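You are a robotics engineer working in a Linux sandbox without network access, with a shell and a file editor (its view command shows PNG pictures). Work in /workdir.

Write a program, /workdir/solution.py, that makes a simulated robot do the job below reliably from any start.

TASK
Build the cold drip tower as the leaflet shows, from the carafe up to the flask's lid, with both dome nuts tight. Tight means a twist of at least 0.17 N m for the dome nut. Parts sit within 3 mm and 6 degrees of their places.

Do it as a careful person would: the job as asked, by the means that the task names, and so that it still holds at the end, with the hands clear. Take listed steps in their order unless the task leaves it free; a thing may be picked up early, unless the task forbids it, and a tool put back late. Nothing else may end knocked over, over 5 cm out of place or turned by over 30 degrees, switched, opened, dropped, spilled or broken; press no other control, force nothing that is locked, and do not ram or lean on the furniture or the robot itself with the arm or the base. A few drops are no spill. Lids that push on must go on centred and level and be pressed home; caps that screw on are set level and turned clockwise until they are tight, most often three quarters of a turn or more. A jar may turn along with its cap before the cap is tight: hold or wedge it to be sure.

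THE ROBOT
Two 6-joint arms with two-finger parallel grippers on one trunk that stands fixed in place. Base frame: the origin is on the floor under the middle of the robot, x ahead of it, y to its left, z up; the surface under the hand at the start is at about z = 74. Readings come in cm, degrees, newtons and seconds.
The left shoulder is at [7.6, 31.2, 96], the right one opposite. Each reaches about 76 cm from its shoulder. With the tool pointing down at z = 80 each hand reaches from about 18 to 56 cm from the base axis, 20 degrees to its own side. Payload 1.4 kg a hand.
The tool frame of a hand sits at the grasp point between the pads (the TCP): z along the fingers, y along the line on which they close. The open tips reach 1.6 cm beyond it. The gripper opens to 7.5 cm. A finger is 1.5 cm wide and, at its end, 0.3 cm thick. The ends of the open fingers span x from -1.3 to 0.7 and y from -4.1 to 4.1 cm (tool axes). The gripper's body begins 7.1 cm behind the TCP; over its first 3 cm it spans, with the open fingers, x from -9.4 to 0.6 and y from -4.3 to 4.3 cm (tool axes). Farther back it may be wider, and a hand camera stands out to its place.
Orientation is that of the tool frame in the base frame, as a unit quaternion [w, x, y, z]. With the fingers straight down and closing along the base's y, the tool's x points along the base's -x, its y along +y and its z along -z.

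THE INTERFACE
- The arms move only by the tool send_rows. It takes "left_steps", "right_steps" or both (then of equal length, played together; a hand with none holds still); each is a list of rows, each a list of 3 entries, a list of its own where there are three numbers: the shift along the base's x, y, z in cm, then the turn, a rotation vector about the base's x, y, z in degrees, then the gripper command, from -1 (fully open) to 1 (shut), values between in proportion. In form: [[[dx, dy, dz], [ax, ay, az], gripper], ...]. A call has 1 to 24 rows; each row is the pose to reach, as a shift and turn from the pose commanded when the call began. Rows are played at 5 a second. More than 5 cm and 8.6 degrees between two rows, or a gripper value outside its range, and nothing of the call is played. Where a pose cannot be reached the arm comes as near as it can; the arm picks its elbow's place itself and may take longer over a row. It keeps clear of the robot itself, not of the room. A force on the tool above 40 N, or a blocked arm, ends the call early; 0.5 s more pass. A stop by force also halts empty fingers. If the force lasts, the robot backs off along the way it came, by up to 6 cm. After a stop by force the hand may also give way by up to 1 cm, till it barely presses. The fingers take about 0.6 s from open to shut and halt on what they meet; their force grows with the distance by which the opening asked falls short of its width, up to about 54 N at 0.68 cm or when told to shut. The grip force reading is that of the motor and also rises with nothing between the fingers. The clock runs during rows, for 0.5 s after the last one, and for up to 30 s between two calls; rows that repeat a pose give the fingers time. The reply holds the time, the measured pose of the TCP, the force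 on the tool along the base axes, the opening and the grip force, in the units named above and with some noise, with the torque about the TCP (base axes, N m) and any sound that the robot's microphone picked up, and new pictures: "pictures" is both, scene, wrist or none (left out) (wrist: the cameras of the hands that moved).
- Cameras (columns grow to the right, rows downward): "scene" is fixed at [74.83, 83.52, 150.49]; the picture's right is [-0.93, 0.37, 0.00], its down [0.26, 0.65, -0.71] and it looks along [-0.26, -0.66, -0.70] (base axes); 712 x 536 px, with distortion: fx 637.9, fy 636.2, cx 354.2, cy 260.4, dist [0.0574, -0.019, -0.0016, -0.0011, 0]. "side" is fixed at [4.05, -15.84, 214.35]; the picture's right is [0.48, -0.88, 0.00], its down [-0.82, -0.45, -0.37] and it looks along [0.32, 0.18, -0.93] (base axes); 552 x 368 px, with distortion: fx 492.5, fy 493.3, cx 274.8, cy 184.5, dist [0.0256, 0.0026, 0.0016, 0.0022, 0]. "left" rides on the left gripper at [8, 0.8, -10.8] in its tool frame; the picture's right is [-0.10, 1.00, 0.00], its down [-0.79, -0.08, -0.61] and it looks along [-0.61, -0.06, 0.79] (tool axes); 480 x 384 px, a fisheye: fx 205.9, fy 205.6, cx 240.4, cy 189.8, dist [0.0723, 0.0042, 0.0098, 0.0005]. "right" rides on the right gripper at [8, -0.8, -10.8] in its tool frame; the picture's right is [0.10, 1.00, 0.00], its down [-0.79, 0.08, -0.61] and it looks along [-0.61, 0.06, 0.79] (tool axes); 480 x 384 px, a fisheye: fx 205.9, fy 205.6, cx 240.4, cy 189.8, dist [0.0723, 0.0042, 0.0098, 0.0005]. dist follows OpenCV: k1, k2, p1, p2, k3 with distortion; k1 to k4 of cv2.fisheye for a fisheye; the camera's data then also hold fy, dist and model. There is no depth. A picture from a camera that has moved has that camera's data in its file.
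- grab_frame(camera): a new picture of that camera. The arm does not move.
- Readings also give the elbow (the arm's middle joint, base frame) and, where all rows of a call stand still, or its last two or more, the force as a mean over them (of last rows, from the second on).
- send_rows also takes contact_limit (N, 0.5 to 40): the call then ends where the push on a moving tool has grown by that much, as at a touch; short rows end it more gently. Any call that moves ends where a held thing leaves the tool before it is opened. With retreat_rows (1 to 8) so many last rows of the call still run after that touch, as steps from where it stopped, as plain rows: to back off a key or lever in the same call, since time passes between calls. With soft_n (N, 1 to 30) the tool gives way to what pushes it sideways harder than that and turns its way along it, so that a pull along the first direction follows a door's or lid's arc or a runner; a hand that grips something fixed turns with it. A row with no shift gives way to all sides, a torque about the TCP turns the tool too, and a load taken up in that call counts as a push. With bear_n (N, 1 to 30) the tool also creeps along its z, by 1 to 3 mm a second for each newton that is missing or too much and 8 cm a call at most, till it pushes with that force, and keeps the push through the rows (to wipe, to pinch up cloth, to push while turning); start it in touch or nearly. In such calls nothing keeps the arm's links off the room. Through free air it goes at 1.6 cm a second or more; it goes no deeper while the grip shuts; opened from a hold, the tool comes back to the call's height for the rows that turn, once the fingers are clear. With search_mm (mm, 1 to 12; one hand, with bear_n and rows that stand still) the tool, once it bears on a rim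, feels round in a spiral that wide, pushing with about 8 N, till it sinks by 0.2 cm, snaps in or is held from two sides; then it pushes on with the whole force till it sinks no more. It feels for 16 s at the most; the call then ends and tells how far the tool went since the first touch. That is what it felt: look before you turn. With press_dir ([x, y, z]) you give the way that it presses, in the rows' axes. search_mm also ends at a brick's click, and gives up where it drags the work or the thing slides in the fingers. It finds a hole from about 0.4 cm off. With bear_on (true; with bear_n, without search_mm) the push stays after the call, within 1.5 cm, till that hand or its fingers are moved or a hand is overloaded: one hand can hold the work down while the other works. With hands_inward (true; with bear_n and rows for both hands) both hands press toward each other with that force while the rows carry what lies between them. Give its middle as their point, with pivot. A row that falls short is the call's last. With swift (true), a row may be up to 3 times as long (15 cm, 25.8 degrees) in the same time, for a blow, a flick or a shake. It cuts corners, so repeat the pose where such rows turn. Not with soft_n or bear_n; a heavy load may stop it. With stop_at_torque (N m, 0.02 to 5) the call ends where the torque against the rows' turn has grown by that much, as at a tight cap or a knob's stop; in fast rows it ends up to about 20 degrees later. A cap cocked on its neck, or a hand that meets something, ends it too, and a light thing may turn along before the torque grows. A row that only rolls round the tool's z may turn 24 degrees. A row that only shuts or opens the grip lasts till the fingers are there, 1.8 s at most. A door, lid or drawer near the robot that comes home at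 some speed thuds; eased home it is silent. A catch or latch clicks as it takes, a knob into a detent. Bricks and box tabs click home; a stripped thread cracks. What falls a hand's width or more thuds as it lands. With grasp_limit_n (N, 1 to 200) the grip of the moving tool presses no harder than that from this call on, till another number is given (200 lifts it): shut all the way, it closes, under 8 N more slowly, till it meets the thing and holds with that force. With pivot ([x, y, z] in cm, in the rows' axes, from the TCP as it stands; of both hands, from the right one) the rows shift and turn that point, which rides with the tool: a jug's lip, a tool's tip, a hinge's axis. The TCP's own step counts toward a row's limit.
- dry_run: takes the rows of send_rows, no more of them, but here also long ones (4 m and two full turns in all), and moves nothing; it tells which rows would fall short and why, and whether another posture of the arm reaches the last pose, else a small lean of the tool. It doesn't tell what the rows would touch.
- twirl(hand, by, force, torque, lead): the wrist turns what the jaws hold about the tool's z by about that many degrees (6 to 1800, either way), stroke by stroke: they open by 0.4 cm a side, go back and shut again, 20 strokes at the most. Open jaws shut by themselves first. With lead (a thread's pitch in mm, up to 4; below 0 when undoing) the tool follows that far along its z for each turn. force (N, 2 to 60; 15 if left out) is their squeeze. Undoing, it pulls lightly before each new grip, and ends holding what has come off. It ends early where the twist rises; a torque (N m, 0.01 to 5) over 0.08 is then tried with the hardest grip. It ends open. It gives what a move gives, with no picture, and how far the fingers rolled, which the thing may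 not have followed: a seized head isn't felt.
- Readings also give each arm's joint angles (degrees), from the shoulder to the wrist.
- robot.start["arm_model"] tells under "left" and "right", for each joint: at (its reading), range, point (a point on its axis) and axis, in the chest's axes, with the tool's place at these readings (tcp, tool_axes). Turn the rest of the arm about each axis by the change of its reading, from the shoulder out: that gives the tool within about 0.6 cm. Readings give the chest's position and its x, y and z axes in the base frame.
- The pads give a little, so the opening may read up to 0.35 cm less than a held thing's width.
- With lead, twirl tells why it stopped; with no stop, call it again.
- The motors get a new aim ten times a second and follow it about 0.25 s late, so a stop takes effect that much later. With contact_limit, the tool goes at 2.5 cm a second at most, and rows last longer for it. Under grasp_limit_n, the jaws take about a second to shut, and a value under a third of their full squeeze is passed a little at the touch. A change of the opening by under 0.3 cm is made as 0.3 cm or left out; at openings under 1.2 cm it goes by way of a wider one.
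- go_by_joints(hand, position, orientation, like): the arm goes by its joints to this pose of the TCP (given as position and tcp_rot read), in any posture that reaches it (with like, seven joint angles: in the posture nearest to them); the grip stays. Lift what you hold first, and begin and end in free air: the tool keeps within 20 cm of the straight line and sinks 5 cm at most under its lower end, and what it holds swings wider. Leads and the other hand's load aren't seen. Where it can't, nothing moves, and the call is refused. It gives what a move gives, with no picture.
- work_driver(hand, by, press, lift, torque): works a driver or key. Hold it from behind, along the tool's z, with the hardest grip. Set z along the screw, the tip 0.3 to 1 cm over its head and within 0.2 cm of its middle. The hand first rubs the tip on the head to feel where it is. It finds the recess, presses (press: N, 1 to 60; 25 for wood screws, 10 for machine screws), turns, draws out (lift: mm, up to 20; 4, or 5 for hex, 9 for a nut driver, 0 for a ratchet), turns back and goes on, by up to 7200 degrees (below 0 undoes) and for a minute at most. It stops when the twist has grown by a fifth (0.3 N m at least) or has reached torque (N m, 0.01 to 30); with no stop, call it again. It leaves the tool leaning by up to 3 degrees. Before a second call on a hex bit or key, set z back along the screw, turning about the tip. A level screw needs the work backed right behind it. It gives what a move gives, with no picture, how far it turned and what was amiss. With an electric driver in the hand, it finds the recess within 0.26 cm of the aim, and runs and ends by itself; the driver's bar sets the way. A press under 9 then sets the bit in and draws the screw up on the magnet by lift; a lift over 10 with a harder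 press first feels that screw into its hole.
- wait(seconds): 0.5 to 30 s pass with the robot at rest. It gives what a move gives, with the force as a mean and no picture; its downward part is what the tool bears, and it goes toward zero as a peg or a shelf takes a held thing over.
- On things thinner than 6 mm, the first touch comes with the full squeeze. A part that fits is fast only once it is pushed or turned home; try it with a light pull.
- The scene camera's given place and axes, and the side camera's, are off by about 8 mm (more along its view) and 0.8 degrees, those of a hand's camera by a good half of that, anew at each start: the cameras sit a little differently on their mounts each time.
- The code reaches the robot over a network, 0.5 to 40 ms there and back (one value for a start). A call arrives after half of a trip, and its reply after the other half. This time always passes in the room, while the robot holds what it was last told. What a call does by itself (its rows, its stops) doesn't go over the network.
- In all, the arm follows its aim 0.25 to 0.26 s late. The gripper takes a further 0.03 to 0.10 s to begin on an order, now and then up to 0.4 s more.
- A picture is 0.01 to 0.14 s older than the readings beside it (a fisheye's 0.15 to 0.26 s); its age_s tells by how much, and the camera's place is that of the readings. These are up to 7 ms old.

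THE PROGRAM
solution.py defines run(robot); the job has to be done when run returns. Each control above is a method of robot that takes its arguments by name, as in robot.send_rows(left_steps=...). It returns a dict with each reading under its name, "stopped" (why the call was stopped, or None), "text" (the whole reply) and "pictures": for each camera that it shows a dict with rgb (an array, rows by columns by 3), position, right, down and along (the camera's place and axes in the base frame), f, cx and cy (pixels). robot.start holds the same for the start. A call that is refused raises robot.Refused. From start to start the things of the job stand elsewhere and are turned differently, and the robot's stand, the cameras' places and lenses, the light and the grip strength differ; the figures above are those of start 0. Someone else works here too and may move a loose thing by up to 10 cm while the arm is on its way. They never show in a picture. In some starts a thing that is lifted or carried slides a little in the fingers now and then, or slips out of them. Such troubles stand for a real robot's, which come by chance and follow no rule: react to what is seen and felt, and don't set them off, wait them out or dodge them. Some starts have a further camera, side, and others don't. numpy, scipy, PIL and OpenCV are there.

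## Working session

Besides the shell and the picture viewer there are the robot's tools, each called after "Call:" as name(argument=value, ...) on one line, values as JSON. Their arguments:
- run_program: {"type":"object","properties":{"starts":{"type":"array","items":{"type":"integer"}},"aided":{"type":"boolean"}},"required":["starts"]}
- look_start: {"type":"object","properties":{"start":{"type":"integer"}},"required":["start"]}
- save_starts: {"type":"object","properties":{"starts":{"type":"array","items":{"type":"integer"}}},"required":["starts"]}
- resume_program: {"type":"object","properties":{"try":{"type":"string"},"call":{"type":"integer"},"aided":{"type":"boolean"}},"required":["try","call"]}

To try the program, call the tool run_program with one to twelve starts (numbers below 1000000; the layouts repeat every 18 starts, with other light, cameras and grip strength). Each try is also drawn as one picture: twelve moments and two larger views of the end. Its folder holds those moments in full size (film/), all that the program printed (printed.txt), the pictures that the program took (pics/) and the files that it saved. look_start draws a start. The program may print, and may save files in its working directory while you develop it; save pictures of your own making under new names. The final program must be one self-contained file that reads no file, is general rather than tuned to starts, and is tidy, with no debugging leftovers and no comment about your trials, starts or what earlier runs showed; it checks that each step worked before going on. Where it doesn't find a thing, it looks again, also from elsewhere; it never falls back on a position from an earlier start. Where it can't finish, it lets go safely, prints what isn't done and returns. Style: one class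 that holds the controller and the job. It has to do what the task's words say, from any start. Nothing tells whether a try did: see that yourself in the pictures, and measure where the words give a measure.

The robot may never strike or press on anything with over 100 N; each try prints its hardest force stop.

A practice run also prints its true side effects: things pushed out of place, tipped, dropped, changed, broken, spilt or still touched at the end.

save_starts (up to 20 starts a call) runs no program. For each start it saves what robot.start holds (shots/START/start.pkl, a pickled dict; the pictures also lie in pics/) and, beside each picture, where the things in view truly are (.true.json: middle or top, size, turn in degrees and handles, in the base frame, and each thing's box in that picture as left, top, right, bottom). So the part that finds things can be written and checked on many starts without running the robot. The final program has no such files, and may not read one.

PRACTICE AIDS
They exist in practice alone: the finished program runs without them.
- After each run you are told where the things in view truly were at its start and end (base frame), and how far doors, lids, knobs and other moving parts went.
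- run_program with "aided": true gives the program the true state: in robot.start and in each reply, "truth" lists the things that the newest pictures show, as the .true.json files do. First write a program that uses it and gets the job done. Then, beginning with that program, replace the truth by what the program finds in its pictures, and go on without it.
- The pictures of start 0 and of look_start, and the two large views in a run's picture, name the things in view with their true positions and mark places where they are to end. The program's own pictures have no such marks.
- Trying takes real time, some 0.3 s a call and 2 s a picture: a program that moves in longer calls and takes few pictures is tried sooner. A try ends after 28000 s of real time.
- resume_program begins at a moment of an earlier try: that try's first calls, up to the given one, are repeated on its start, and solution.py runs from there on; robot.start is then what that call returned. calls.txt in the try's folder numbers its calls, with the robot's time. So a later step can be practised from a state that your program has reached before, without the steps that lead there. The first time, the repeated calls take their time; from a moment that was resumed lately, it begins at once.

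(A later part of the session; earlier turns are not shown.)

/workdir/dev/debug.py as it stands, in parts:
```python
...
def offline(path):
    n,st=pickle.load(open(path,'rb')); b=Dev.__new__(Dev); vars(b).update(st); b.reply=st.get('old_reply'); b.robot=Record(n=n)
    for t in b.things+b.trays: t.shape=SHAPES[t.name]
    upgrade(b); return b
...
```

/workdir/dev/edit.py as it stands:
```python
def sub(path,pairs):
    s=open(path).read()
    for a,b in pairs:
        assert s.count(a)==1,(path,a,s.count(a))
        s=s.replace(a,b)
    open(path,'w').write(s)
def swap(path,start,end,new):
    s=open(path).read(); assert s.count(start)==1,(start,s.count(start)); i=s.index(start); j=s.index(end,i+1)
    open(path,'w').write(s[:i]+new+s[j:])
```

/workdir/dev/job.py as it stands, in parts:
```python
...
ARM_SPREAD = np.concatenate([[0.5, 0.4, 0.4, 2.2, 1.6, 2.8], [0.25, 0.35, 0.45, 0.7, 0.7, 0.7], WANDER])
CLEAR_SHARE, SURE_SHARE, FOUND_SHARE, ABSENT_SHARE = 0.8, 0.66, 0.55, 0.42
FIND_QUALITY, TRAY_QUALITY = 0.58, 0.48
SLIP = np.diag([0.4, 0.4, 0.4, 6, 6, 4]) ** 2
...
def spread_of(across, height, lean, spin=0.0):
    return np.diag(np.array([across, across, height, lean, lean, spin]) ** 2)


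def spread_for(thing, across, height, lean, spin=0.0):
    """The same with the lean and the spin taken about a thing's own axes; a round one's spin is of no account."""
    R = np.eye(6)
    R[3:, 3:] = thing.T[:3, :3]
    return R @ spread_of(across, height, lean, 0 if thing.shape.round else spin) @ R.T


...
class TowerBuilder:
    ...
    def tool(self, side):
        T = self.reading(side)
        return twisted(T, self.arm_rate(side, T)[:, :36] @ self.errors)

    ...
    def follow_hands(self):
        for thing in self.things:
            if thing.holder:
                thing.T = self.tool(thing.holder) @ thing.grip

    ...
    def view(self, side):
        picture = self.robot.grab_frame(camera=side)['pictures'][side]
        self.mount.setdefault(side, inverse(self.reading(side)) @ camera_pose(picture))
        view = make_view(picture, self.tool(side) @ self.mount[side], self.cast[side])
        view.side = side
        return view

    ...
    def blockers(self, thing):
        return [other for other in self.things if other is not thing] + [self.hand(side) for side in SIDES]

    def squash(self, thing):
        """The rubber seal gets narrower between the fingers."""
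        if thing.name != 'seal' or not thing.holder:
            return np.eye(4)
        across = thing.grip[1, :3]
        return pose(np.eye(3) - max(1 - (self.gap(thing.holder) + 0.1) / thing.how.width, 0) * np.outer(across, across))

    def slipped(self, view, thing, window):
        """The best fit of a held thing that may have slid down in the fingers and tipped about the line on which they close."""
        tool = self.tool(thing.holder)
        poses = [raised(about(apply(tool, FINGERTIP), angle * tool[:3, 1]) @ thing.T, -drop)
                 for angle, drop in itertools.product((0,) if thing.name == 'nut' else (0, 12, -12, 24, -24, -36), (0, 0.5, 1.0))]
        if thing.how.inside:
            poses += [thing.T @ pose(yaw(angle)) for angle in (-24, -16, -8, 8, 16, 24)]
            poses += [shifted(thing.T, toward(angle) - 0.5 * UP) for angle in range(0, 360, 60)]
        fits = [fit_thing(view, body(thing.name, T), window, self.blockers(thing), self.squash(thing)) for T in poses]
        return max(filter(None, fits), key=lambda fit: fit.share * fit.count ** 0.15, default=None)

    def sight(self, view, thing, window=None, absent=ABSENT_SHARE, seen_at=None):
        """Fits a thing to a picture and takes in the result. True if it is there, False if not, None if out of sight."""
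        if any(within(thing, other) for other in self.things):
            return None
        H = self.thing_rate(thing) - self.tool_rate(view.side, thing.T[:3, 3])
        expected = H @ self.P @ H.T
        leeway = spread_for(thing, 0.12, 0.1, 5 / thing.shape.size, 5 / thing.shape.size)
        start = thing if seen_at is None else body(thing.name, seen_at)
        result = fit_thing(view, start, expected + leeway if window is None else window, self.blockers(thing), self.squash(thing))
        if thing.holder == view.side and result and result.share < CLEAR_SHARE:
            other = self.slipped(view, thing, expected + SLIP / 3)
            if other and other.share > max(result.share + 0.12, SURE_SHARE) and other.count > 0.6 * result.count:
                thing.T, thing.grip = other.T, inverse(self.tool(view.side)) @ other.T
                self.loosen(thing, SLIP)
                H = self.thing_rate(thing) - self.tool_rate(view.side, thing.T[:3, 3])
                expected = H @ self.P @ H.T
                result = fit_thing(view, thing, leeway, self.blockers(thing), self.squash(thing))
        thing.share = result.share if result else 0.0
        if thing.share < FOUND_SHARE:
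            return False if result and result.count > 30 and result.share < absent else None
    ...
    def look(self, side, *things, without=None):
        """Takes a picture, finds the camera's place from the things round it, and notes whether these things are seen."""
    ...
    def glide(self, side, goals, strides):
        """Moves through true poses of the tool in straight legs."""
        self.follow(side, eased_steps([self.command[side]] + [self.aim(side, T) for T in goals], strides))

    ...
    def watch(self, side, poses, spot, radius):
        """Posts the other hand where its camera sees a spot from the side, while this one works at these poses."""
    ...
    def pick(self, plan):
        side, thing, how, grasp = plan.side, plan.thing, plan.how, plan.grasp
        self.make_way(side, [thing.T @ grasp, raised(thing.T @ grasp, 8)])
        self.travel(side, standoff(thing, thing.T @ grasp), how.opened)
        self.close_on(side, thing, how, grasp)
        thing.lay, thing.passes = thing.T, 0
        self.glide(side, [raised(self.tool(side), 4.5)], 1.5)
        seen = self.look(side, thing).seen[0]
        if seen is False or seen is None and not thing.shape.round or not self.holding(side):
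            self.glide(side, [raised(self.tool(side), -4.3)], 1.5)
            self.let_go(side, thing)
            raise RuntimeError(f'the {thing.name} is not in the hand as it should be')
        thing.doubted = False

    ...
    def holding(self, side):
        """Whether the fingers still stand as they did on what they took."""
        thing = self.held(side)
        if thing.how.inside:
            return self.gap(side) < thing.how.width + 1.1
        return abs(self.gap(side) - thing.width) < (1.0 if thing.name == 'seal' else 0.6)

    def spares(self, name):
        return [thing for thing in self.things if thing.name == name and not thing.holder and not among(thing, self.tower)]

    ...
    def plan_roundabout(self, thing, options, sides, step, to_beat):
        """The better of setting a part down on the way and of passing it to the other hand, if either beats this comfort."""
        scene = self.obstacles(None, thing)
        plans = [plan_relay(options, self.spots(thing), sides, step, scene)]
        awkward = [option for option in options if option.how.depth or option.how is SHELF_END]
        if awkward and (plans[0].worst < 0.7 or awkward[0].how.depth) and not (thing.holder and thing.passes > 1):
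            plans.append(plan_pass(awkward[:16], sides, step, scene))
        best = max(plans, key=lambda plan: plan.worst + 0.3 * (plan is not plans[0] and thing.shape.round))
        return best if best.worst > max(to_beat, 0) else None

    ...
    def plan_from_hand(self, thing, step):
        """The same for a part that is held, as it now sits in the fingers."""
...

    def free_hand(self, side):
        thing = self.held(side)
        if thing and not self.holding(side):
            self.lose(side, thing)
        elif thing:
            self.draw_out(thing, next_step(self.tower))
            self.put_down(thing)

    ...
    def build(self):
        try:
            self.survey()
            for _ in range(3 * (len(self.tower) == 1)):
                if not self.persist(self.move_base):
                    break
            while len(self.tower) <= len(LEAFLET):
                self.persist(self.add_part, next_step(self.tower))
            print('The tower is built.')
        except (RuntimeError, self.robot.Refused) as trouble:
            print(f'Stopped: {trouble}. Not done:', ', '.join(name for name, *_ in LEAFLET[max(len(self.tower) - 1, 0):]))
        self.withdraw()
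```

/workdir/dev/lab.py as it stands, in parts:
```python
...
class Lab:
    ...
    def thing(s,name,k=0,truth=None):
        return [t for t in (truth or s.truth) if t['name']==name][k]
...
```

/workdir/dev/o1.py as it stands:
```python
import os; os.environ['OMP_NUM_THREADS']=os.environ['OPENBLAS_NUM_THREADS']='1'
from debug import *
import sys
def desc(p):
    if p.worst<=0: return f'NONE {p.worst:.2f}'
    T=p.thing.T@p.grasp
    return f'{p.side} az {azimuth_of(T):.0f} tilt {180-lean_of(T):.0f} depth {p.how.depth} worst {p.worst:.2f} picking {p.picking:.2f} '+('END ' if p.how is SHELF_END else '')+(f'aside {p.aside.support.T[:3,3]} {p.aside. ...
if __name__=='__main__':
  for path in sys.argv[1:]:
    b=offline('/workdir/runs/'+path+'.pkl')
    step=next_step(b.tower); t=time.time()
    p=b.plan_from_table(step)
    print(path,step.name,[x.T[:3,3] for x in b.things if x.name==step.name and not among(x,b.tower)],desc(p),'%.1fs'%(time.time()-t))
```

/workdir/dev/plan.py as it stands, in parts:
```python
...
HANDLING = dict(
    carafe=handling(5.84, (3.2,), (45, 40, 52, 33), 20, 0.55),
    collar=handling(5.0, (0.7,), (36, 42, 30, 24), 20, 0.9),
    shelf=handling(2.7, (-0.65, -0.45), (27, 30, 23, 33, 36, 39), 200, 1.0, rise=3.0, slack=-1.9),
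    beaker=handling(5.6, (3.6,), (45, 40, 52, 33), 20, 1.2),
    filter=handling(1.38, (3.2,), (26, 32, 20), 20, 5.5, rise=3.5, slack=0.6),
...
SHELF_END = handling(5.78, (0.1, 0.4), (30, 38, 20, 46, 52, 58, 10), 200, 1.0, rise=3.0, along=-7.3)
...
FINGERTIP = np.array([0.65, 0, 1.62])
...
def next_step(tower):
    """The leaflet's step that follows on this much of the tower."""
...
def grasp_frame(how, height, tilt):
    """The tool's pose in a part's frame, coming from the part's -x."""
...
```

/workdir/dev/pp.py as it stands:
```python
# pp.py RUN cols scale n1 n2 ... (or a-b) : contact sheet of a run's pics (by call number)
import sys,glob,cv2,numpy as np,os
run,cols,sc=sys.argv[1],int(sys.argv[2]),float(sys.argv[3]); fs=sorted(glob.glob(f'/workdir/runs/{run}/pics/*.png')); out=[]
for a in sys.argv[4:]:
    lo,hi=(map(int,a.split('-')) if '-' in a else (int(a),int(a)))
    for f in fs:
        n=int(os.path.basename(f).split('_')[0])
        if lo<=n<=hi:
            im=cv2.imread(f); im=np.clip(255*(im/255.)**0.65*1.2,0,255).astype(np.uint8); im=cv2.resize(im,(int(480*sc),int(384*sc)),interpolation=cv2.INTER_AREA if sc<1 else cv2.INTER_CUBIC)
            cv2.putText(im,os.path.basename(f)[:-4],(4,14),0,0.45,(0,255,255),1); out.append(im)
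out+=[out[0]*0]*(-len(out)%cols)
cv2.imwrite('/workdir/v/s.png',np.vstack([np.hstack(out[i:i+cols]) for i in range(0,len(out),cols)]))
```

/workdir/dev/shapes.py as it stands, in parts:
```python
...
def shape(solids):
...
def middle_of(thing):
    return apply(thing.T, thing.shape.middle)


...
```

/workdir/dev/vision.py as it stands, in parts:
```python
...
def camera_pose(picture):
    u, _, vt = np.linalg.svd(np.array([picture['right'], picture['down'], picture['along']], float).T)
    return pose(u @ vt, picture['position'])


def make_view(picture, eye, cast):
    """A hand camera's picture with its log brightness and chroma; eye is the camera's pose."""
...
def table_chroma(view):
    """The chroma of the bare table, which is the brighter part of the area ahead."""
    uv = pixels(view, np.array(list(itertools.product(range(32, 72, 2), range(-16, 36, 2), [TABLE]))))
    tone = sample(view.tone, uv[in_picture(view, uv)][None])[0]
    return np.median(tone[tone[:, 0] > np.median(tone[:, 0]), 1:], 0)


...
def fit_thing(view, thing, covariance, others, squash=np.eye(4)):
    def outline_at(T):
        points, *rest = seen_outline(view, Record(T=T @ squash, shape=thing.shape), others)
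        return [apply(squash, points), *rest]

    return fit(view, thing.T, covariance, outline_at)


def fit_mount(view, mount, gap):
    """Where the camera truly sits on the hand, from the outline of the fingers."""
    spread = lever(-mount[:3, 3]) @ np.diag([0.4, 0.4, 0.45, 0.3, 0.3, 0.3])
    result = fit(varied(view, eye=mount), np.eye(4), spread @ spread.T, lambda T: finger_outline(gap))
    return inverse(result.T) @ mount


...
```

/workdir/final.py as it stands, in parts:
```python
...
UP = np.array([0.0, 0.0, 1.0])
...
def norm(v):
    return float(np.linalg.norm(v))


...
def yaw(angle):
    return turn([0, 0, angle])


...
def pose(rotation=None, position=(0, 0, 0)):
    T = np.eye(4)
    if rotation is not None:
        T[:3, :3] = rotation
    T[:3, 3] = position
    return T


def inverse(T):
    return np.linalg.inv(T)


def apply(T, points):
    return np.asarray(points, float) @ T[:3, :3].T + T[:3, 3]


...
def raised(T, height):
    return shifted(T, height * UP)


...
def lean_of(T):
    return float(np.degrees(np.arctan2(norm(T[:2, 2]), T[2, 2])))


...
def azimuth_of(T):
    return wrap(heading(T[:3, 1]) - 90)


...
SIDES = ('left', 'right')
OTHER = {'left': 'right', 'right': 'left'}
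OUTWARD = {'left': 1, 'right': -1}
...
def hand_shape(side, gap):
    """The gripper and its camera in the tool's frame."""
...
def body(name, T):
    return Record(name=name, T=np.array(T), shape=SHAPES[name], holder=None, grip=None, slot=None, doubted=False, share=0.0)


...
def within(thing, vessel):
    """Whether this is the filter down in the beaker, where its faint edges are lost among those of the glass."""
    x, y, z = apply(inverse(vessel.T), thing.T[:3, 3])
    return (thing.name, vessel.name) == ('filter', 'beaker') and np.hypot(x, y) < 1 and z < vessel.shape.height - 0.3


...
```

```bash
cd /workdir/dev; cat > o12.py <<'EOF'
from o1 import *
import json,glob
from PIL import Image
def load(run,n):
    f=glob.glob(f'/workdir/runs/{run}/pics/{n:03d}_*.png')[0]; p=json.load(open(f[:-3]+'json')); p['rgb']=np.array(Image.open(f).convert('RGB')); return f.split('_')[-1][:-4],p
def nominal(side):
    s=OUTWARD[side]; return camera_pose(dict(position=[8,.8*s,-10.8],right=[-.1*s,.995,0],down=[-.79,-.079*s,-.608],along=[-.605,-.061*s,.794]))
if __name__=='__main__':
    run='060_start1010'; side,p=load(run,4); M=nominal(side); v=make_view(p,camera_pose(p),np.zeros(2)); v.side=side
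    cast=table_chroma(v); v.tone[...,1:]-=cast; mount=fit_mount(v,M,7.5)
    for n in (310,312,320,324,328):
        side,p=load(run,n); tool=camera_pose(p)@inverse(M); print(n,side,'tool',tool[:3,3],'az %.0f tilt %.0f'%(azimuth_of(tool),180-lean_of(tool)))
        if n<320: continue
        v=make_view(p,tool@mount,cast); hand=Record(T=tool,shape=hand_shape(side,1.5))
        for h in (4.5,6,7,8,9,9.5,10,10.5):
            T=tool@inverse(grasp_frame(HANDLING['spacer'],h,180-lean_of(tool)))
            r=fit_thing(v,body('spacer',T),spread_of(.3,.3,4),[hand])
            print('   h',h,r and 'share %.2f tint %.2f count %.0f dz %.2f info %.0f'%(r.share,r.tint,r.count,r.T[2,3]-T[2,3],r.information[2,2]))
EOF
python3 o12.py; sed -n '/^def solid_edges/,/^def joined/p' vision.py
```

```text
def solid_edges(solid, eye, step):
    """Candidate edges of a solid in its own frame: points, tangents, points within the material, and which are creases."""
    out = []

    def ring(r, z, within, crease):
        count = int(np.clip(2 * np.pi * r / step, 12, 72))
        a = (np.arange(count) + 0.5) * 2 * np.pi / count + np.arctan2(*(eye[:2] - solid.at)[::-1])
        radial, centre = np.stack([np.cos(a), np.sin(a), 0 * a], 1), np.append(solid.at, 0)
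        tangents = radial[:, [1, 0, 2]] * [-1, 1, 0]
        out.append((centre + z * UP + r * radial, tangents, centre + within[1] * UP + within[0] * radial, crease))

    def line(a, b, within, crease=False):
        count = int(np.clip(round(norm(b - a) / step), 1, 40))
        points = a + np.outer((np.arange(count) + 0.5) / count, b - a)
        out.append((points, np.tile(unit(b - a), (count, 1)), np.tile(within, (count, 1)), crease))

    if solid.kind == 'hull':
        for a, b, upper in solid.lines:
            line(a, b, np.append(solid.middle[:2], a[2] - 0.01) if upper else solid.middle, upper and eye[2] > a[2] + 2)
    elif solid.kind == 'bore':
        ring(solid.r0, solid.z0, (solid.r0 + 0.2, solid.z0), True)
    else:
        e = eye[:2] - solid.at
        steepness = (eye[2] - solid.z1) / (norm(e) + 1e-9) if solid.flat else 0
        if solid.kind == 'band':
            for z in (solid.z0, solid.z1):
                ring(solid.r0, z, (solid.r0, solid.middle[2]), True)
        else:
            ring(solid.r1, solid.z1, (0, solid.z1 if steepness > 0.35 else solid.middle[2]), steepness > 0.35)
            if steepness < 0.9:
                ring(solid.r0, solid.z0, (0, solid.middle[2]), False)
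        cosine = (solid.r0 + (solid.r1 - solid.r0) * (eye[2] - solid.z0) / (solid.z1 - solid.z0)) / (norm(e) + 1e-9)
        if abs(cosine) < 0.95 and steepness < 0.9:
            for sign in (-1, 1):
                radial = toward(heading(e) + sign * np.degrees(np.arccos(cosine)))
                line(np.append(solid.at, solid.z0) + solid.r0 * radial, np.append(solid.at, solid.z1) + solid.r1 * radial, solid.middle)
    points, tangents, within = (np.vstack([o[i] for o in out]) for i in range(3))
    return points, tangents, within, np.concatenate([np.full(len(o[0]), o[3]) for o in out])


def outline_of(view, thing, spacing=3.0):
    """A thing's contours and creases in its own frame, with tangents, outward directions, colours and weights."""
    eye = apply(inverse(thing.T), view.eye[:3, 3])
    found = []
    for solid in thing.shape.solids:
        step = spacing * solid.spacing * max(norm(solid.middle - eye), 8.0) / view.f[0]
        points, tangents, within, crease = solid_edges(solid, eye, step)
        outward = unit(np.cross(points - eye, tangents))
        outward *= np.where(((within - points) * outward).sum(1) > 0, -1, 1)[:, None]
        beside = eye + 3 * (points - eye + outward * np.linalg.norm(points - eye, axis=1)[:, None] * 0.5 / view.f[0])
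        keep = np.ones(len(points), bool)
        for other in thing.shape.solids:
            if other.kind in ('cone', 'hull') and other.colour == solid.colour:
                keep &= ~crosses(other, eye, beside)
        keep |= crease
        found.append((points[keep], tangents[keep], outward[keep], np.tile(COLOURS[solid.colour], (keep.sum(), 1)),
                      np.full(keep.sum(), 0.2 if solid.colour == 'glass' else 1.0)))
    return joined(found)


def joined(outlines):Traceback (most recent call last):
  File "/workdir/dev/o12.py", line 12, in <module>
    side,p=load(run,n); tool=camera_pose(p)@inverse(M); print(n,side,'tool',tool[:3,3],'az %.0f tilt %.0f'%(azimuth_of(tool),180-lean_of(tool)))
           ~~~~^^^^^^^
  File "/workdir/dev/o12.py", line 5, in load
    f=glob.glob(f'/workdir/runs/{run}/pics/{n:03d}_*.png')[0]; p=json.load(open(f[:-3]+'json')); p['rgb']=np.array(Image.open(f).convert('RGB')); return f.split('_')[-1][:-4],p
      ~~~~~~~~~~~~~~~~~~~~~~~~~~~~~~~~~~~~~~~~~~~~~~~~~~~~^^^
IndexError: list index out of range
```

```bash
cd /workdir/dev; sed -i 's/(310,312,320,324,328)/(309,312,320,324,328)/' o12.py; ls ../runs/060_start1010/pics | grep "^30.*png" | tr '\n' ' '; python3 o12.py; python3 pp.py 060_start1010 3 1.0 309-320
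```

```text
301_left.png 302_right.png 306_left.png 307_right.png 309_right.png 309 right tool [ 30.41 -14.29  88.09] az 104 tilt 53
312 right tool [ 30.02 -14.2   83.29] az 104 tilt 53
320 right tool [ 29.92 -14.34  86.44] az 104 tilt 53
   h 4.5 share 0.78 tint 0.81 count 59 dz -0.06 info 481
   h 6 share 0.76 tint 0.82 count 74 dz -0.20 info 465
   h 7 share 0.84 tint 0.86 count 79 dz -0.27 info 614
   h 8 share 0.84 tint 0.86 count 82 dz 0.10 info 572
   h 9 share 0.90 tint 0.85 count 90 dz 0.06 info 1031
   h 9.5 share 0.97 tint 0.94 count 99 dz -0.77 info 1723
   h 10 share 0.95 tint 0.94 count 99 dz -0.29 info 1752
   h 10.5 share 0.95 tint 0.94 count 99 dz 0.20 info 1736
324 right tool [ 44.42   4.59 112.27] az 43 tilt 52
   h 4.5 share 0.75 tint 0.81 count 58 dz -0.27 info 338
   h 6 share 0.85 tint 0.79 count 77 dz -0.41 info 659
   h 7 share 0.82 tint 0.86 count 77 dz -0.23 info 409
   h 8 share 0.85 tint 0.87 count 83 dz -0.13 info 491
   h 9 share 0.80 tint 0.89 count 91 dz -0.21 info 268
   h 9.5 share 0.97 tint 0.98 count 99 dz -0.85 info 2225
   h 10 share 0.98 tint 0.99 count 98 dz -0.35 info 2256
   h 10.5 share 0.97 tint 0.99 count 98 dz 0.14 info 2255
328 right tool [ 45.23   5.07 110.99] az 43 tilt 51
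   h 4.5 share 0.83 tint 0.86 count 52 dz -0.27 info 429
   h 6 share 0.79 tint 0.85 count 70 dz -0.27 info 389
   h 7 share 0.82 tint 0.87 count 77 dz -0.32 info 290
   h 8 share 0.83 tint 0.87 count 85 dz -0.25 info 361
   h 9 share 0.86 tint 0.89 count 91 dz -0.30 info 278
   h 9.5 share 0.99 tint 0.99 count 101 dz -0.82 info 2458
   h 10 share 1.00 tint 0.99 count 106 dz -0.32 info 3453
   h 10.5 share 0.99 tint 0.99 count 101 dz 0.16 info 2332
```

View /workdir/v/s.png

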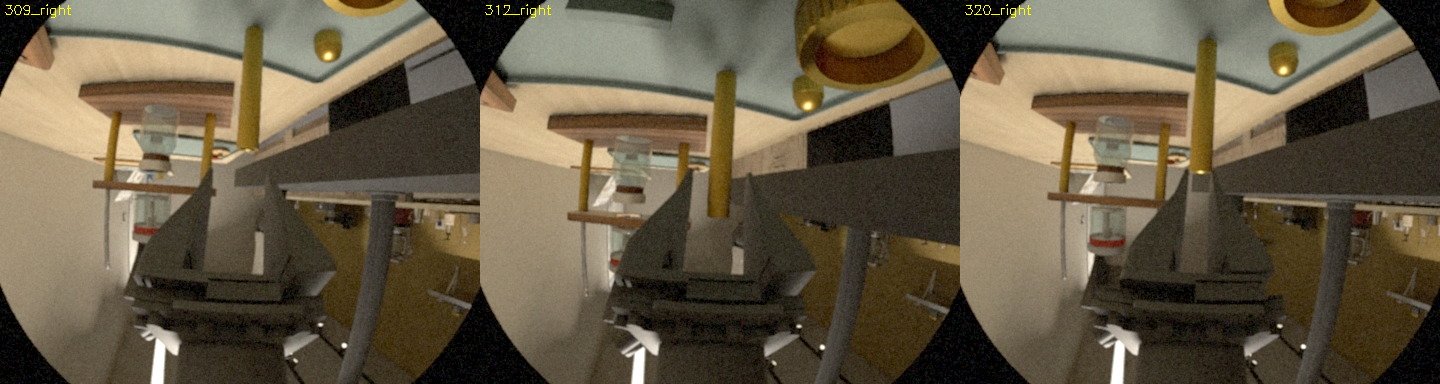

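```bash
cd /workdir/dev; cp job.py job_060.py; cp plan.py plan_060.py; cat > e9.py <<'EOF'
from edit import *
sub('job.py',[
("""        if thing.how.inside:
            poses += [thing.T @ pose(yaw(angle))""","""        spare = thing.shape.height - apply(inverse(thing.grip), FINGERTIP)[2]
        poses += [thing.T @ pose(None, -drop * UP) for drop in np.arange(1.75, spare + 0.5, 0.75)]
        if thing.how.inside:
            poses += [thing.T @ pose(yaw(angle))"""),
("""        if thing.holder == view.side and result and result.share < CLEAR_SHARE:
            other = self.slipped(view, thing, expected + SLIP / 3)
            if other and other.share > max(result.share + 0.12, SURE_SHARE)""","""        if thing.holder == view.side and result and result.share < 1 - SLIP_SHARE:
            other = self.slipped(view, thing, expected + SLIP / 3)
            if other and other.share > max(result.share + SLIP_SHARE, SURE_SHARE)"""),
("CLEAR_SHARE, SURE_SHARE, FOUND_SHARE, ABSENT_SHARE = 0.8, 0.66, 0.55, 0.42","CLEAR_SHARE, SURE_SHARE, FOUND_SHARE, ABSENT_SHARE, SLIP_SHARE = 0.8, 0.66, 0.55, 0.42, 0.12"),
("""        if seen is False or seen is None and not thing.shape.round or not self.holding(side):
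            self.glide(side, [raised(self.tool(side), -4.3)], 1.5)
""","""        risen = thing.T[2, 3] - thing.lay[2, 3] if thing.shape.round and not how.depth else 4.5
        if seen is False or seen is None and not thing.shape.round or risen < 2.5 or not self.holding(side):
            self.glide(side, [raised(self.tool(side), np.clip(0.2 - risen, -4.3, 0))], 1.5)
"""),
("""        awkward = [option for option in options if option.how.depth or option.how is SHELF_END]
""","""        cornered = max(plans[0].worst, to_beat) < 0.3 and thing.shape.round
        awkward = [option for option in options if option.how.depth or option.how is SHELF_END or cornered]
"""),
("""            print('The tower is built.')
""","""            amiss = self.review()
            print('Not in place any more: ' + ', '.join(amiss) if amiss else 'The tower is built.')
"""),
("""    def free_hand(self, side):
""","""    def review(self):
        \"\"\"Looks the finished tower over with each hand, and gives the names of the parts that have left their places.\"\"\"
        seen = []
        for side in SIDES:
            self.watch(side, [self.tool(side)], middle_of(self.tower[2]), 4)
            seen.append(self.look(OTHER[side], *self.tower).seen)
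        return [thing.name for thing, *results in zip(self.tower, *seen) if False in results and True not in results]

    def free_hand(self, side):
"""),
])
EOF
python3 e9.py; grep -n "def within" -A8 shapes.py; ls o*.py q*.py r*.py | tr '\n' ' '; cat r1.py; grep -o "spac\*:[0-9.]*" ../runs/059_*/log.txt | cut -d: -f3 | sort -n | awk '{a[NR]=$1} END{print NR,a[1],a[int(NR*.05)],a[int(NR*.25)],a[int(NR*.5)]}'
```

```text
196:def within(thing, vessel):
197-    """Whether this is the filter down in the beaker, where its faint edges are lost among those of the glass."""
198-    x, y, z = apply(inverse(vessel.T), thing.T[:3, 3])
199-    return (thing.name, vessel.name) == ('filter', 'beaker') and np.hypot(x, y) < 1 and z < vessel.shape.height - 0.3
200-
201-
202-def beyond(thing, points):
203-    """How far points lie outside a thing's ground plan."""
204-    return (np.abs(apply(inverse(thing.T), points)[..., :2]) - thing.shape.outer.corners[:, :2].max(0)).max(-1)
o1.py o10.py o11.py o12.py o2.py o3.py o4.py o5.py o6.py o7.py o8.py o9.py q1.py q2.py q3.py q4.py q5.py q6.py q7.py q8.py r1.py # regression of plans with the present arm model
from o1 import *
for run in sys.argv[1:]:
    out=[]; t=time.time()
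    for k in range(15):
        p=f'/workdir/runs/{run}/state_{k}.pkl'
        if not os.path.exists(p): p=f'/workdir/runs/{run}/state_survey.pkl' if k==0 else None
        if not p: continue
        b=offline(p); step=next_step(b.tower); pl=b.plan_from_table(step)
        s=f'{step.name[:4]}:{pl.worst:.1f}'+('a' if pl.worst>0 and pl.aside else 'm' if pl.worst>0 and pl.meeting else '')
        if step.name=='nut' and pl.worst>0:
            try: st=widest_stroke(pl.side,place_of(step),b.obstacles(None,pl.thing)); s+=f'({st.span})'
            except RuntimeError as e: s+='(NONE)'
        out.append(s)
    print(run,' '.join(out),'%.0fs'%(time.time()-t),flush=True)
508 0.20 0.77 0.87 0.92
```

```bash
cd /workdir/dev; python3 - <<'EOF'
from edit import *
sub('job.py',[("""        spare = thing.shape.height - apply(inverse(thing.grip), FINGERTIP)[2]
        poses += [thing.T @ pose(None, -drop * UP) for drop in np.arange(1.75, spare + 0.5, 0.75)]
        if thing.how.inside:
""","""        if thing.shape.round:
            above = thing.shape.height - apply(inverse(thing.grip), FINGERTIP)[2]
            poses += [thing.T @ pose(None, -drop * UP) for drop in np.arange(1.75, above, 0.75)]
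        if thing.how.inside:
""")])
EOF
cat > o13.py <<'EOF'
# false slips on recorded frames
from o12 import *
for run in sys.argv[1:]:
    b=offline(f'/workdir/runs/{run}/state_0.pkl'); n=t=0
    for f in sorted(glob.glob(f'/workdir/runs/{run}/f[0-9]*.pkl')):
        r=pickle.load(open(f,'rb')); side=r['cam']
        held=[x for x in r['things'] if x[2]==side]
        if not held: continue
        b.reply=r['read']; b.tool=lambda s:r['tools'][s]; b.things=[body(a,T) for a,T,h in r['things'] if a!='tray']
        for th,(a,T,h) in zip(b.things,r['things']):
            if h: th.holder=h; th.grip=inverse(r['tools'][h])@T; th.how=HANDLING[a]
        th=b.held(side); v=make_view(r['pic'],r['eye'],r['cast']); v.side=side
        if any(within(th,o) for o in b.things): continue
        w=spread_for(th,.15,.15,2,2); res=fit_thing(v,th,w,b.blockers(th),b.squash(th)); n+=1
        if res and res.share<.88:
            t+=1; o=b.slipped(v,th,w+SLIP/3)
            if o and o.share>max(res.share+.12,SURE_SHARE) and o.count>.6*res.count:
                b.truth=r['truth']; print(run,f[-8:],th.name,'%.2f -> %.2f'%(res.share,o.share),b.off(th),'=>',b.off(body(th.name,o.T)),flush=True)
    print(run,n,t)
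EOF
(timeout 570 python3 o13.py 059_start121 059_start123 059_start125 > /tmp/a.txt 2>&1 &); timeout 570 python3 o13.py 059_start126 059_start127 059_start129 > /tmp/b.txt 2>&1; sleep 5; cat /tmp/a.txt /tmp/b.txt
```

```text
059_start121 f104.pkl filter 0.75 -> 0.90 err[0.18 0.32 0.07] lean 0.2/0 => err[0.18 0.33 0.05] lean 0.6/0
059_start121 f292.pkl valve 0.66 -> 0.79 err[ 0.15  0.27 -0.01] lean 1.5/2 => err[-0.04  0.24  0.09] lean 3.8/2
059_start121 f293.pkl valve 0.69 -> 0.82 err[0.29 0.58 0.07] lean 3.0/3 => err[0.13 0.4  0.19] lean 5.4/3
059_start121 f297.pkl valve 0.70 -> 0.89 err[0.24 0.39 0.09] lean 0.4/1 => err[0.15 0.28 0.14] lean 1.4/1
059_start121 124 88
059_start123 f064.pkl beaker 0.24 -> 0.86 err[ 0.3  -0.17  2.75] lean 1.0/1 => err[ 0.33 -0.25 -0.16] lean 1.3/1
059_start123 f068.pkl beaker 0.43 -> 0.87 err[ 0.47 -0.05  1.72] lean 10.3/3 => err[ 0.18 -0.1  -0.1 ] lean 3.0/3
059_start123 f148.pkl spacer 0.85 -> 0.97 err[ 0.2  -0.21 -0.09] lean 1.6/1 => err[ 0.48 -0.37  0.1 ] lean 8.4/1
059_start123 f150.pkl spacer 0.83 -> 0.95 err[ 0.23 -0.22 -0.  ] lean 0.8/1 => err[ 0.35 -0.3  -3.39] lean 0.1/1
059_start126 f022.pkl carafe 0.46 -> 0.74 err[ 0.52  0.43 -0.1 ] lean 0.5/1 => err[ 0.73  0.38 -0.1 ] lean 1.0/1
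059_start126 f078.pkl beaker 0.66 -> 0.83 err[ 0.17  0.29 -0.09] lean 0.2/0 => err[ 0.76  0.11 -0.15] lean 0.5/0
059_start126 108 84
059_start127 f163.pkl spacer 0.83 -> 0.97 err[-0.09 -0.05  2.99] lean 1.9/2 => err[ 0.21 -0.07 -0.03] lean 1.3/2
059_start127 f164.pkl spacer 0.77 -> 1.00 err[ 0.11 -0.11  3.11] lean 2.2/2 => err[ 0.12 -0.14  0.17] lean 2.7/2
059_start127 f166.pkl spacer 0.80 -> 0.99 err[0.35 0.18 3.04] lean 2.0/3 => err[ 0.21 -0.06  0.11] lean 2.5/3
059_start127 f168.pkl spacer 0.78 -> 0.96 err[0.54 0.31 3.03] lean 1.8/6 => err[ 0.5   0.29 -0.74] lean 0.6/6
059_start127 f170.pkl spacer 0.83 -> 0.99 err[0.37 0.28 2.82] lean 2.6/8 => err[ 0.12 -0.12  0.1 ] lean 6.2/8
059_start127 f172.pkl spacer 0.76 -> 0.89 err[0.58 0.57 2.67] lean 0.8/11 => err[0.44 0.35 0.02] lean 4.9/11
059_start127 f176.pkl spacer 0.72 -> 0.85 err[0.71 0.67 2.61] lean 2.1/12 => err[0.27 0.04 1.28] lean 18.9/12
059_start127 f178.pkl spacer 0.83 -> 0.98 err[0.72 0.55 2.05] lean 20.8/15 => err[0.36 0.06 0.11] lean 18.4/15
059_start127 f377.pkl flask 0.62 -> 0.77 err[0.31 0.02 0.06] lean 0.4/2 => err[ 0.43 -0.07 -0.03] lean 1.6/2
059_start127 142 84
059_start129 114 77
```

```bash
cd /workdir/dev; cat /tmp/a.txt | tail -n +10; grep -n "f14[6-9] \|f15[0-3] " ../runs/059_start123/log.txt | cut -c1-170; grep -n "pick spacer" -A12 ../runs/059_start127/log.txt | cut -c1-150 | sed -n 14,30p; python3 show.py 059_start123 all 0 146 148 150 152
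```

```text
059_start123 124 89
059_start125 119 75
260:[324 480s]   f146 look l shel:0.91/0.9/54 beak:0.88/0.9/42 dish:0.76/0.9/186 filt:-? base:0.63/0.2/20 spac*:0.92/0.8/66 err[ 0.25 -0.22 -0.02] lean 1.8/1
261:[325 480s]   f147 look r shel:0.91/0.8/95 beak:0.89/0.8/26 cara:-? dish:0.88/0.9/82 base:0.81/0.7/74 spac*:0.93/0.9/42 err[ 0.28 -0.23  0.01] lean 0.3/1
263:[327 482s]   f148 look l shel:0.87/0.9/65 beak:0.93/0.9/76 dish:0.82/0.9/156 filt:-? base:0.20/0.8/22? spac*:0.93/0.7/65 err[ 0.2  -0.21 -0.09] lean 1.6/1
264:[328 482s]   f149 look r shel:0.90/0.8/86 beak:0.90/0.8/26 cara:-? dish:0.91/0.9/82 base:0.86/0.8/74 spac*:0.86/0.9/42 err[ 0.24 -0.23 -0.06] lean 0.5/1
266:[330 484s]   f150 look l shel:0.95/0.9/58 beak:0.91/0.9/78 dish:0.79/0.8/155 filt:-? base:-? spac*:0.93/0.7/65 err[ 0.23 -0.22 -0.  ] lean 0.8/1
267:[331 484s]   f151 look r shel:0.90/0.8/86 beak:0.92/0.8/33 cara:-? dish:0.94/0.9/82 base:0.84/0.8/75 spac*:0.97/0.9/40 err[ 0.24 -0.23  0.01] lean 0.2/1
270:[335 488s]   f152 look l shel:0.91/0.9/69 beak:0.79/0.9/82 dish:0.70/0.9/149 filt:-? base:0.81/0.9/33 err[ 0.19 -0.08  0.07] lean 0.1/0
271:[336 488s]   f153 look r shel:0.88/0.8/86 beak:0.89/0.7/45 cara:0.92/1.0/10 dish:0.90/0.9/82 base:0.81/0.8/85 err[ 0.19 -0.08  0.07] lean 0.1/0
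--
278:[321 444s] pick spacer right az -9 tilt 45 worst 1.2 [ 38.99 -34.03  74.37]
279-[324 452s]   f161 look r valv:0.99/1.0/133 shel:0.96/0.9/138 nut:1.00/1.0/27 spac:0.99/0.9/101 err[ 0.18 -0.05  0.02] lean 0.0/0
280-[327 455s]   f162 look r valv:0.98/1.0/165 shel:0.92/0.9/147 nut:0.95/1.0/75 spac:0.99/0.9/109 err[ 0.19 -0.05  0.01] lean 0.0/0
281-[332 462s]   f163 look r valv:0.99/1.0/142 shel:0.93/0.9/140 nut:0.99/1.0/71 spac*:0.80/0.8/68 err[-0.09 -0.05  2.99] lean 1.9/2
282-[332 462s]  gap 1.52 grip moved [-0.22  0.03  0.21 -0.11  0.68  0.09]
283-[332 462s] seat spacer
284-[335 470s]   f164 look r shel:0.94/0.9/54 beak:0.91/0.8/30 spac:0.97/0.8/52 dish:0.89/0.9/103 base:0.75/0.5/77 spac*:0.79/0.8/67 err[ 0.11 -0.11  
285-[336 470s]   f165 look l shel:0.91/0.9/81 beak:0.90/0.9/38 spac:0.83/0.9/54 cara:-? base:0.63/0.7/69 spac*:0.81/0.8/53 err[ 0.14 -0.14  3.09] lean
286-[336 470s]    miss [  0.61   1.4  -15.08   0.57   0.49  -0.  ] true [-0.51 -1.16 12.05] 2 F [-1.4, -2.2, -2.5] lag [0.05 0.42 0.68] gap 1.52
287-[338 472s]   f166 look r shel:0.92/0.9/73 beak:0.91/0.8/31 spac:1.00/0.9/50 dish:0.87/0.9/108 base:0.83/0.6/71 spac*:0.81/0.8/68 err[0.35 0.18 3.0
288-[339 472s]   f167 look l shel:0.92/0.9/82 beak:0.93/0.9/38 spac:0.88/0.9/52 cara:-? base:0.57/0.7/69 spac*:0.76/0.7/59 err[0.34 0.21 3.05] lean 3.
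289-[339 472s]    miss [  0.46   0.95 -13.65   2.75  -1.32   0.  ] true [-0.41 -0.86 10.65] 3 F [-0.1, -0.4, 0.1] lag [0.25 0.63 0.67] gap 1.52
290-[341 474s]   f168 look r shel:0.91/0.9/67 beak:0.92/0.8/31 spac:1.00/0.9/49 dish:0.89/0.9/111 base:0.79/0.5/71 spac*:0.76/0.8/67 err[0.54 0.31 3.0
```

View /workdir/v/s.png

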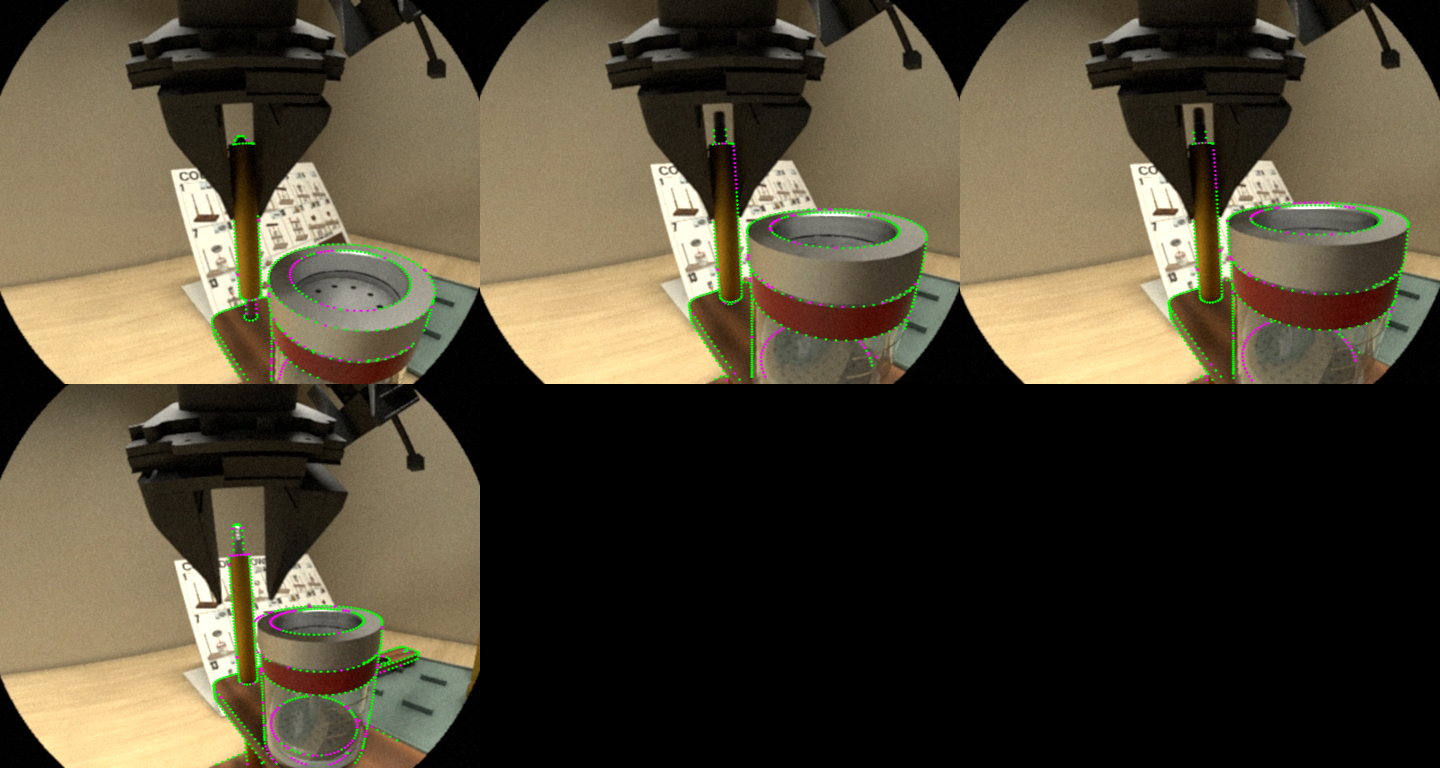

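```bash
cd /workdir/dev; python3 - <<'EOF'
from edit import *
sub('job.py',[("""            if other and other.share > max(result.share + SLIP_SHARE, SURE_SHARE) and other.count > 0.6 * result.count:
""","""            if other and other.share > max(result.share + SLIP_SHARE, SURE_SHARE, result.share * result.count / other.count):
""")])
sub('o13.py',[("o.count>.6*res.count:","o.count>.6*res.count:\n                print('OK ' if o.share*o.count>res.share*res.count else 'REJ','%.0f %.0f'%(res.count,o.count),end=' ')")])
EOF
(timeout 570 python3 o13.py 059_start121 059_start123 059_start125 059_start131 059_start133 059_start137 > /tmp/a.txt 2>&1 &); timeout 570 python3 o13.py 059_start126 059_start127  059_start134 059_start135 055_start79 > /tmp/b.txt 2>&1; sleep 25; cat /tmp/a.txt /tmp/b.txt | sed 's/059_start//; s/  */ /g'
```

```text
REJ 115 83 121 f104.pkl filter 0.75 -> 0.90 err[0.18 0.32 0.07] lean 0.2/0 => err[0.18 0.33 0.05] lean 0.6/0
OK 166 167 121 f292.pkl valve 0.66 -> 0.79 err[ 0.15 0.27 -0.01] lean 1.5/2 => err[-0.04 0.24 0.09] lean 3.8/2
OK 166 170 121 f293.pkl valve 0.69 -> 0.82 err[0.29 0.58 0.07] lean 3.0/3 => err[0.13 0.4 0.19] lean 5.4/3
OK 169 170 121 f297.pkl valve 0.70 -> 0.89 err[0.24 0.39 0.09] lean 0.4/1 => err[0.15 0.28 0.14] lean 1.4/1
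121 124 88
OK 79 150 123 f064.pkl beaker 0.24 -> 0.86 err[ 0.3 -0.17 2.75] lean 1.0/1 => err[ 0.33 -0.25 -0.16] lean 1.3/1
OK 87 154 123 f068.pkl beaker 0.43 -> 0.87 err[ 0.47 -0.05 1.72] lean 10.3/3 => err[ 0.18 -0.1 -0.1 ] lean 3.0/3
REJ 83 58 123 f148.pkl spacer 0.85 -> 0.97 err[ 0.2 -0.21 -0.09] lean 1.6/1 => err[ 0.48 -0.37 0.1 ] lean 8.4/1
REJ 65 51 123 f150.pkl spacer 0.83 -> 0.95 err[ 0.23 -0.22 -0. ] lean 0.8/1 => err[ 0.35 -0.3 -3.39] lean 0.1/1
123 124 89
125 119 75
OK 106 96 131 f013.pkl carafe 0.62 -> 0.75 err[0.12 0.04 0.08] lean 0.5/1 => err[0.11 0.04 0.08] lean 0.5/1
OK 105 96 131 f014.pkl carafe 0.59 -> 0.73 err[-0.02 -0.58 -0.02] lean 0.9/1 => err[-0.02 -0.58 -0.02] lean 1.0/1
OK 105 96 131 f018.pkl carafe 0.64 -> 0.78 err[-0.05 -0.33 -0.11] lean 0.3/0 => err[-0.06 -0.27 -0.12] lean 0.6/0
OK 105 96 131 f020.pkl carafe 0.59 -> 0.80 err[ 0.01 -0.32 -0.11] lean 0.4/0 => err[ 0.01 -0.32 -0.12] lean 0.3/0
OK 93 90 131 f022.pkl carafe 0.62 -> 0.79 err[ 0.03 -0.2 -0.12] lean 0.3/1 => err[ 0.02 -0.03 -0.14] lean 0.1/1
OK 149 149 131 f108.pkl dish 0.66 -> 0.80 err[ 0.18 -0.11 -0.12] lean 0.2/1 => err[ 0.22 -0.29 -0.17] lean 1.0/1
131 104 72
OK 118 117 133 f071.pkl beaker 0.57 -> 0.76 err[ 0.43 -0.31 -0. ] lean 1.3/2 => err[ 0.47 -0.31 -0.01] lean 1.3/2
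OK 94 91 126 f022.pkl carafe 0.46 -> 0.74 err[ 0.52 0.43 -0.1 ] lean 0.5/1 => err[ 0.73 0.38 -0.1 ] lean 1.0/1
OK 108 108 126 f078.pkl beaker 0.66 -> 0.83 err[ 0.17 0.29 -0.09] lean 0.2/0 => err[ 0.76 0.11 -0.15] lean 0.5/0
126 108 84
OK 68 86 127 f163.pkl spacer 0.83 -> 0.97 err[-0.09 -0.05 2.99] lean 1.9/2 => err[ 0.21 -0.07 -0.03] lean 1.3/2
OK 82 86 127 f164.pkl spacer 0.77 -> 1.00 err[ 0.11 -0.11 3.11] lean 2.2/2 => err[ 0.12 -0.14 0.17] lean 2.7/2
OK 68 86 127 f166.pkl spacer 0.80 -> 0.99 err[0.35 0.18 3.04] lean 2.0/3 => err[ 0.21 -0.06 0.11] lean 2.5/3
OK 67 94 127 f168.pkl spacer 0.78 -> 0.96 err[0.54 0.31 3.03] lean 1.8/6 => err[ 0.5 0.29 -0.74] lean 0.6/6
OK 71 92 127 f170.pkl spacer 0.83 -> 0.99 err[0.37 0.28 2.82] lean 2.6/8 => err[ 0.12 -0.12 0.1 ] lean 6.2/8
OK 82 99 127 f172.pkl spacer 0.76 -> 0.89 err[0.58 0.57 2.67] lean 0.8/11 => err[0.44 0.35 0.02] lean 4.9/11
OK 82 82 127 f176.pkl spacer 0.72 -> 0.85 err[0.71 0.67 2.61] lean 2.1/12 => err[0.27 0.04 1.28] lean 18.9/12
OK 80 90 127 f178.pkl spacer 0.83 -> 0.98 err[0.72 0.55 2.05] lean 20.8/15 => err[0.36 0.06 0.11] lean 18.4/15
REJ 147 108 127 f377.pkl flask 0.62 -> 0.77 err[0.31 0.02 0.06] lean 0.4/2 => err[ 0.43 -0.07 -0.03] lean 1.6/2
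127 142 84
OK 67 79 134 f151.pkl spacer 0.81 -> 0.96 err[ 0.1 -0.31 0.91] lean 1.0/1 => err[-0.01 -0.2 -0.04] lean 1.3/1
134 104 63
135 82 54
OK 117 120 055_start79 f078.pkl beaker 0.67 -> 0.84 err[ 0.77 -0.44 -0.26] lean 0.4/4 => err[ 0.39 -0.3 -0.06] lean 4.1/4
REJ 90 68 055_start79 f178.pkl spacer 0.75 -> 0.88 err[ 0.42 -0.34 -0.03] lean 0.1/0 => err[ 0.49 -0.38 -3.49] lean 0.6/0
055_start79 118 88
```

```bash
cd /workdir/dev; cat > o14.py <<'EOF'
from o12 import *
# spacer turned in the fingers
for run in ('059_start121','059_start127','059_start131'):
  for tilt,h in ((90,10.2),(75,9),(20,9.5)):
    b=offline(f'/workdir/runs/{run}/state_6.pkl'); step=next_step(b.tower); th=b.spares('spacer')[0]
    th.holder='right'; th.how=HANDLING['spacer']; th.grip=inverse(grasp_frame(th.how,h,tilt)); th.passes=0; b.follow_hands(); t=time.time()
    print(run,tilt,h,desc(b.plan_from_hand(th,step)),'%.1fs'%(time.time()-t),flush=True)
# review poses
for run in ('059_start121','059_start123','059_start127','059_start131','059_start125'):
    b=offline(f'/workdir/runs/{run}/state_15.pkl'); log=[]
    def go(side,T,gap,needed,**k): log.append((side,T)); return True
    b.go=go
    for side in SIDES:
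        log.clear(); b.watch(side,[b.tool(side)],middle_of(b.tower[2]),4); w=OTHER[side]; T=log[0][1] if log else b.tool(w); e=T@b.mount[w]
        print(run,w,'moved' if log else 'stays',T[:3,3],'eye',e[:3,3],'dist %.0f'%norm(e[:3,3]-middle_of(b.tower[2])))
EOF
python3 o14.py
```

```text
059_start121 90 10.2 right az 65 tilt 55 depth None worst 2.54 picking 3.00  0.1s
059_start121 75 9 right az 65 tilt 55 depth None worst 2.63 picking 3.00  0.1s
059_start121 20 9.5 right az 65 tilt 55 depth None worst 1.17 picking 3.00 aside [ 42.  -14.   74.4] (0,) 1.6s
059_start127 90 10.2 right az 34 tilt 55 depth None worst 2.71 picking 3.00  0.0s
059_start127 75 9 right az 34 tilt 55 depth None worst 2.65 picking 3.00  0.1s
059_start127 20 9.5 right az 34 tilt 55 depth None worst 1.18 picking 3.00 aside [42. -5. 74.] (0,) 1.8s
059_start131 90 10.2 right az 9 tilt 55 depth None worst 2.50 picking 3.00  0.1s
059_start131 75 9 right az 9 tilt 55 depth None worst 2.54 picking 3.00  0.1s
059_start131 20 9.5 right az 9 tilt 55 depth None worst 1.10 picking 3.00 aside [42. -2. 74.] (0,) 1.9s
059_start121 right moved [49.77 -6.82 95.19] eye [ 44.76 -19.32  94.64] dist 30
059_start121 left moved [38.07 18.15 92.79] eye [24.08 20.13 92.93] dist 25
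059_start123 right moved [43.44  1.64 93.58] eye [ 40.35 -11.42  92.97] dist 25
059_start123 left moved [35.82 19.29 91.87] eye [37.03 31.54 91.6 ] dist 21
059_start127 right moved [43.83 -4.84 93.11] eye [ 39.55 -17.31  93.  ] dist 25
059_start127 left moved [38.04 18.39 92.93] eye [28.84 27.69 93.  ] dist 25
059_start131 right moved [38.47 -2.29 92.9 ] eye [ 40.06 -16.47  92.94] dist 25
059_start131 left moved [34.22 15.26 93.44] eye [28.75 28.31 92.94] dist 25
059_start125 right moved [35.97 -1.46 90.41] eye [23.15 -4.2  87.32] dist 21
059_start125 left moved [34.53  1.61 93.56] eye [22.52  8.19 92.95] dist 25
```

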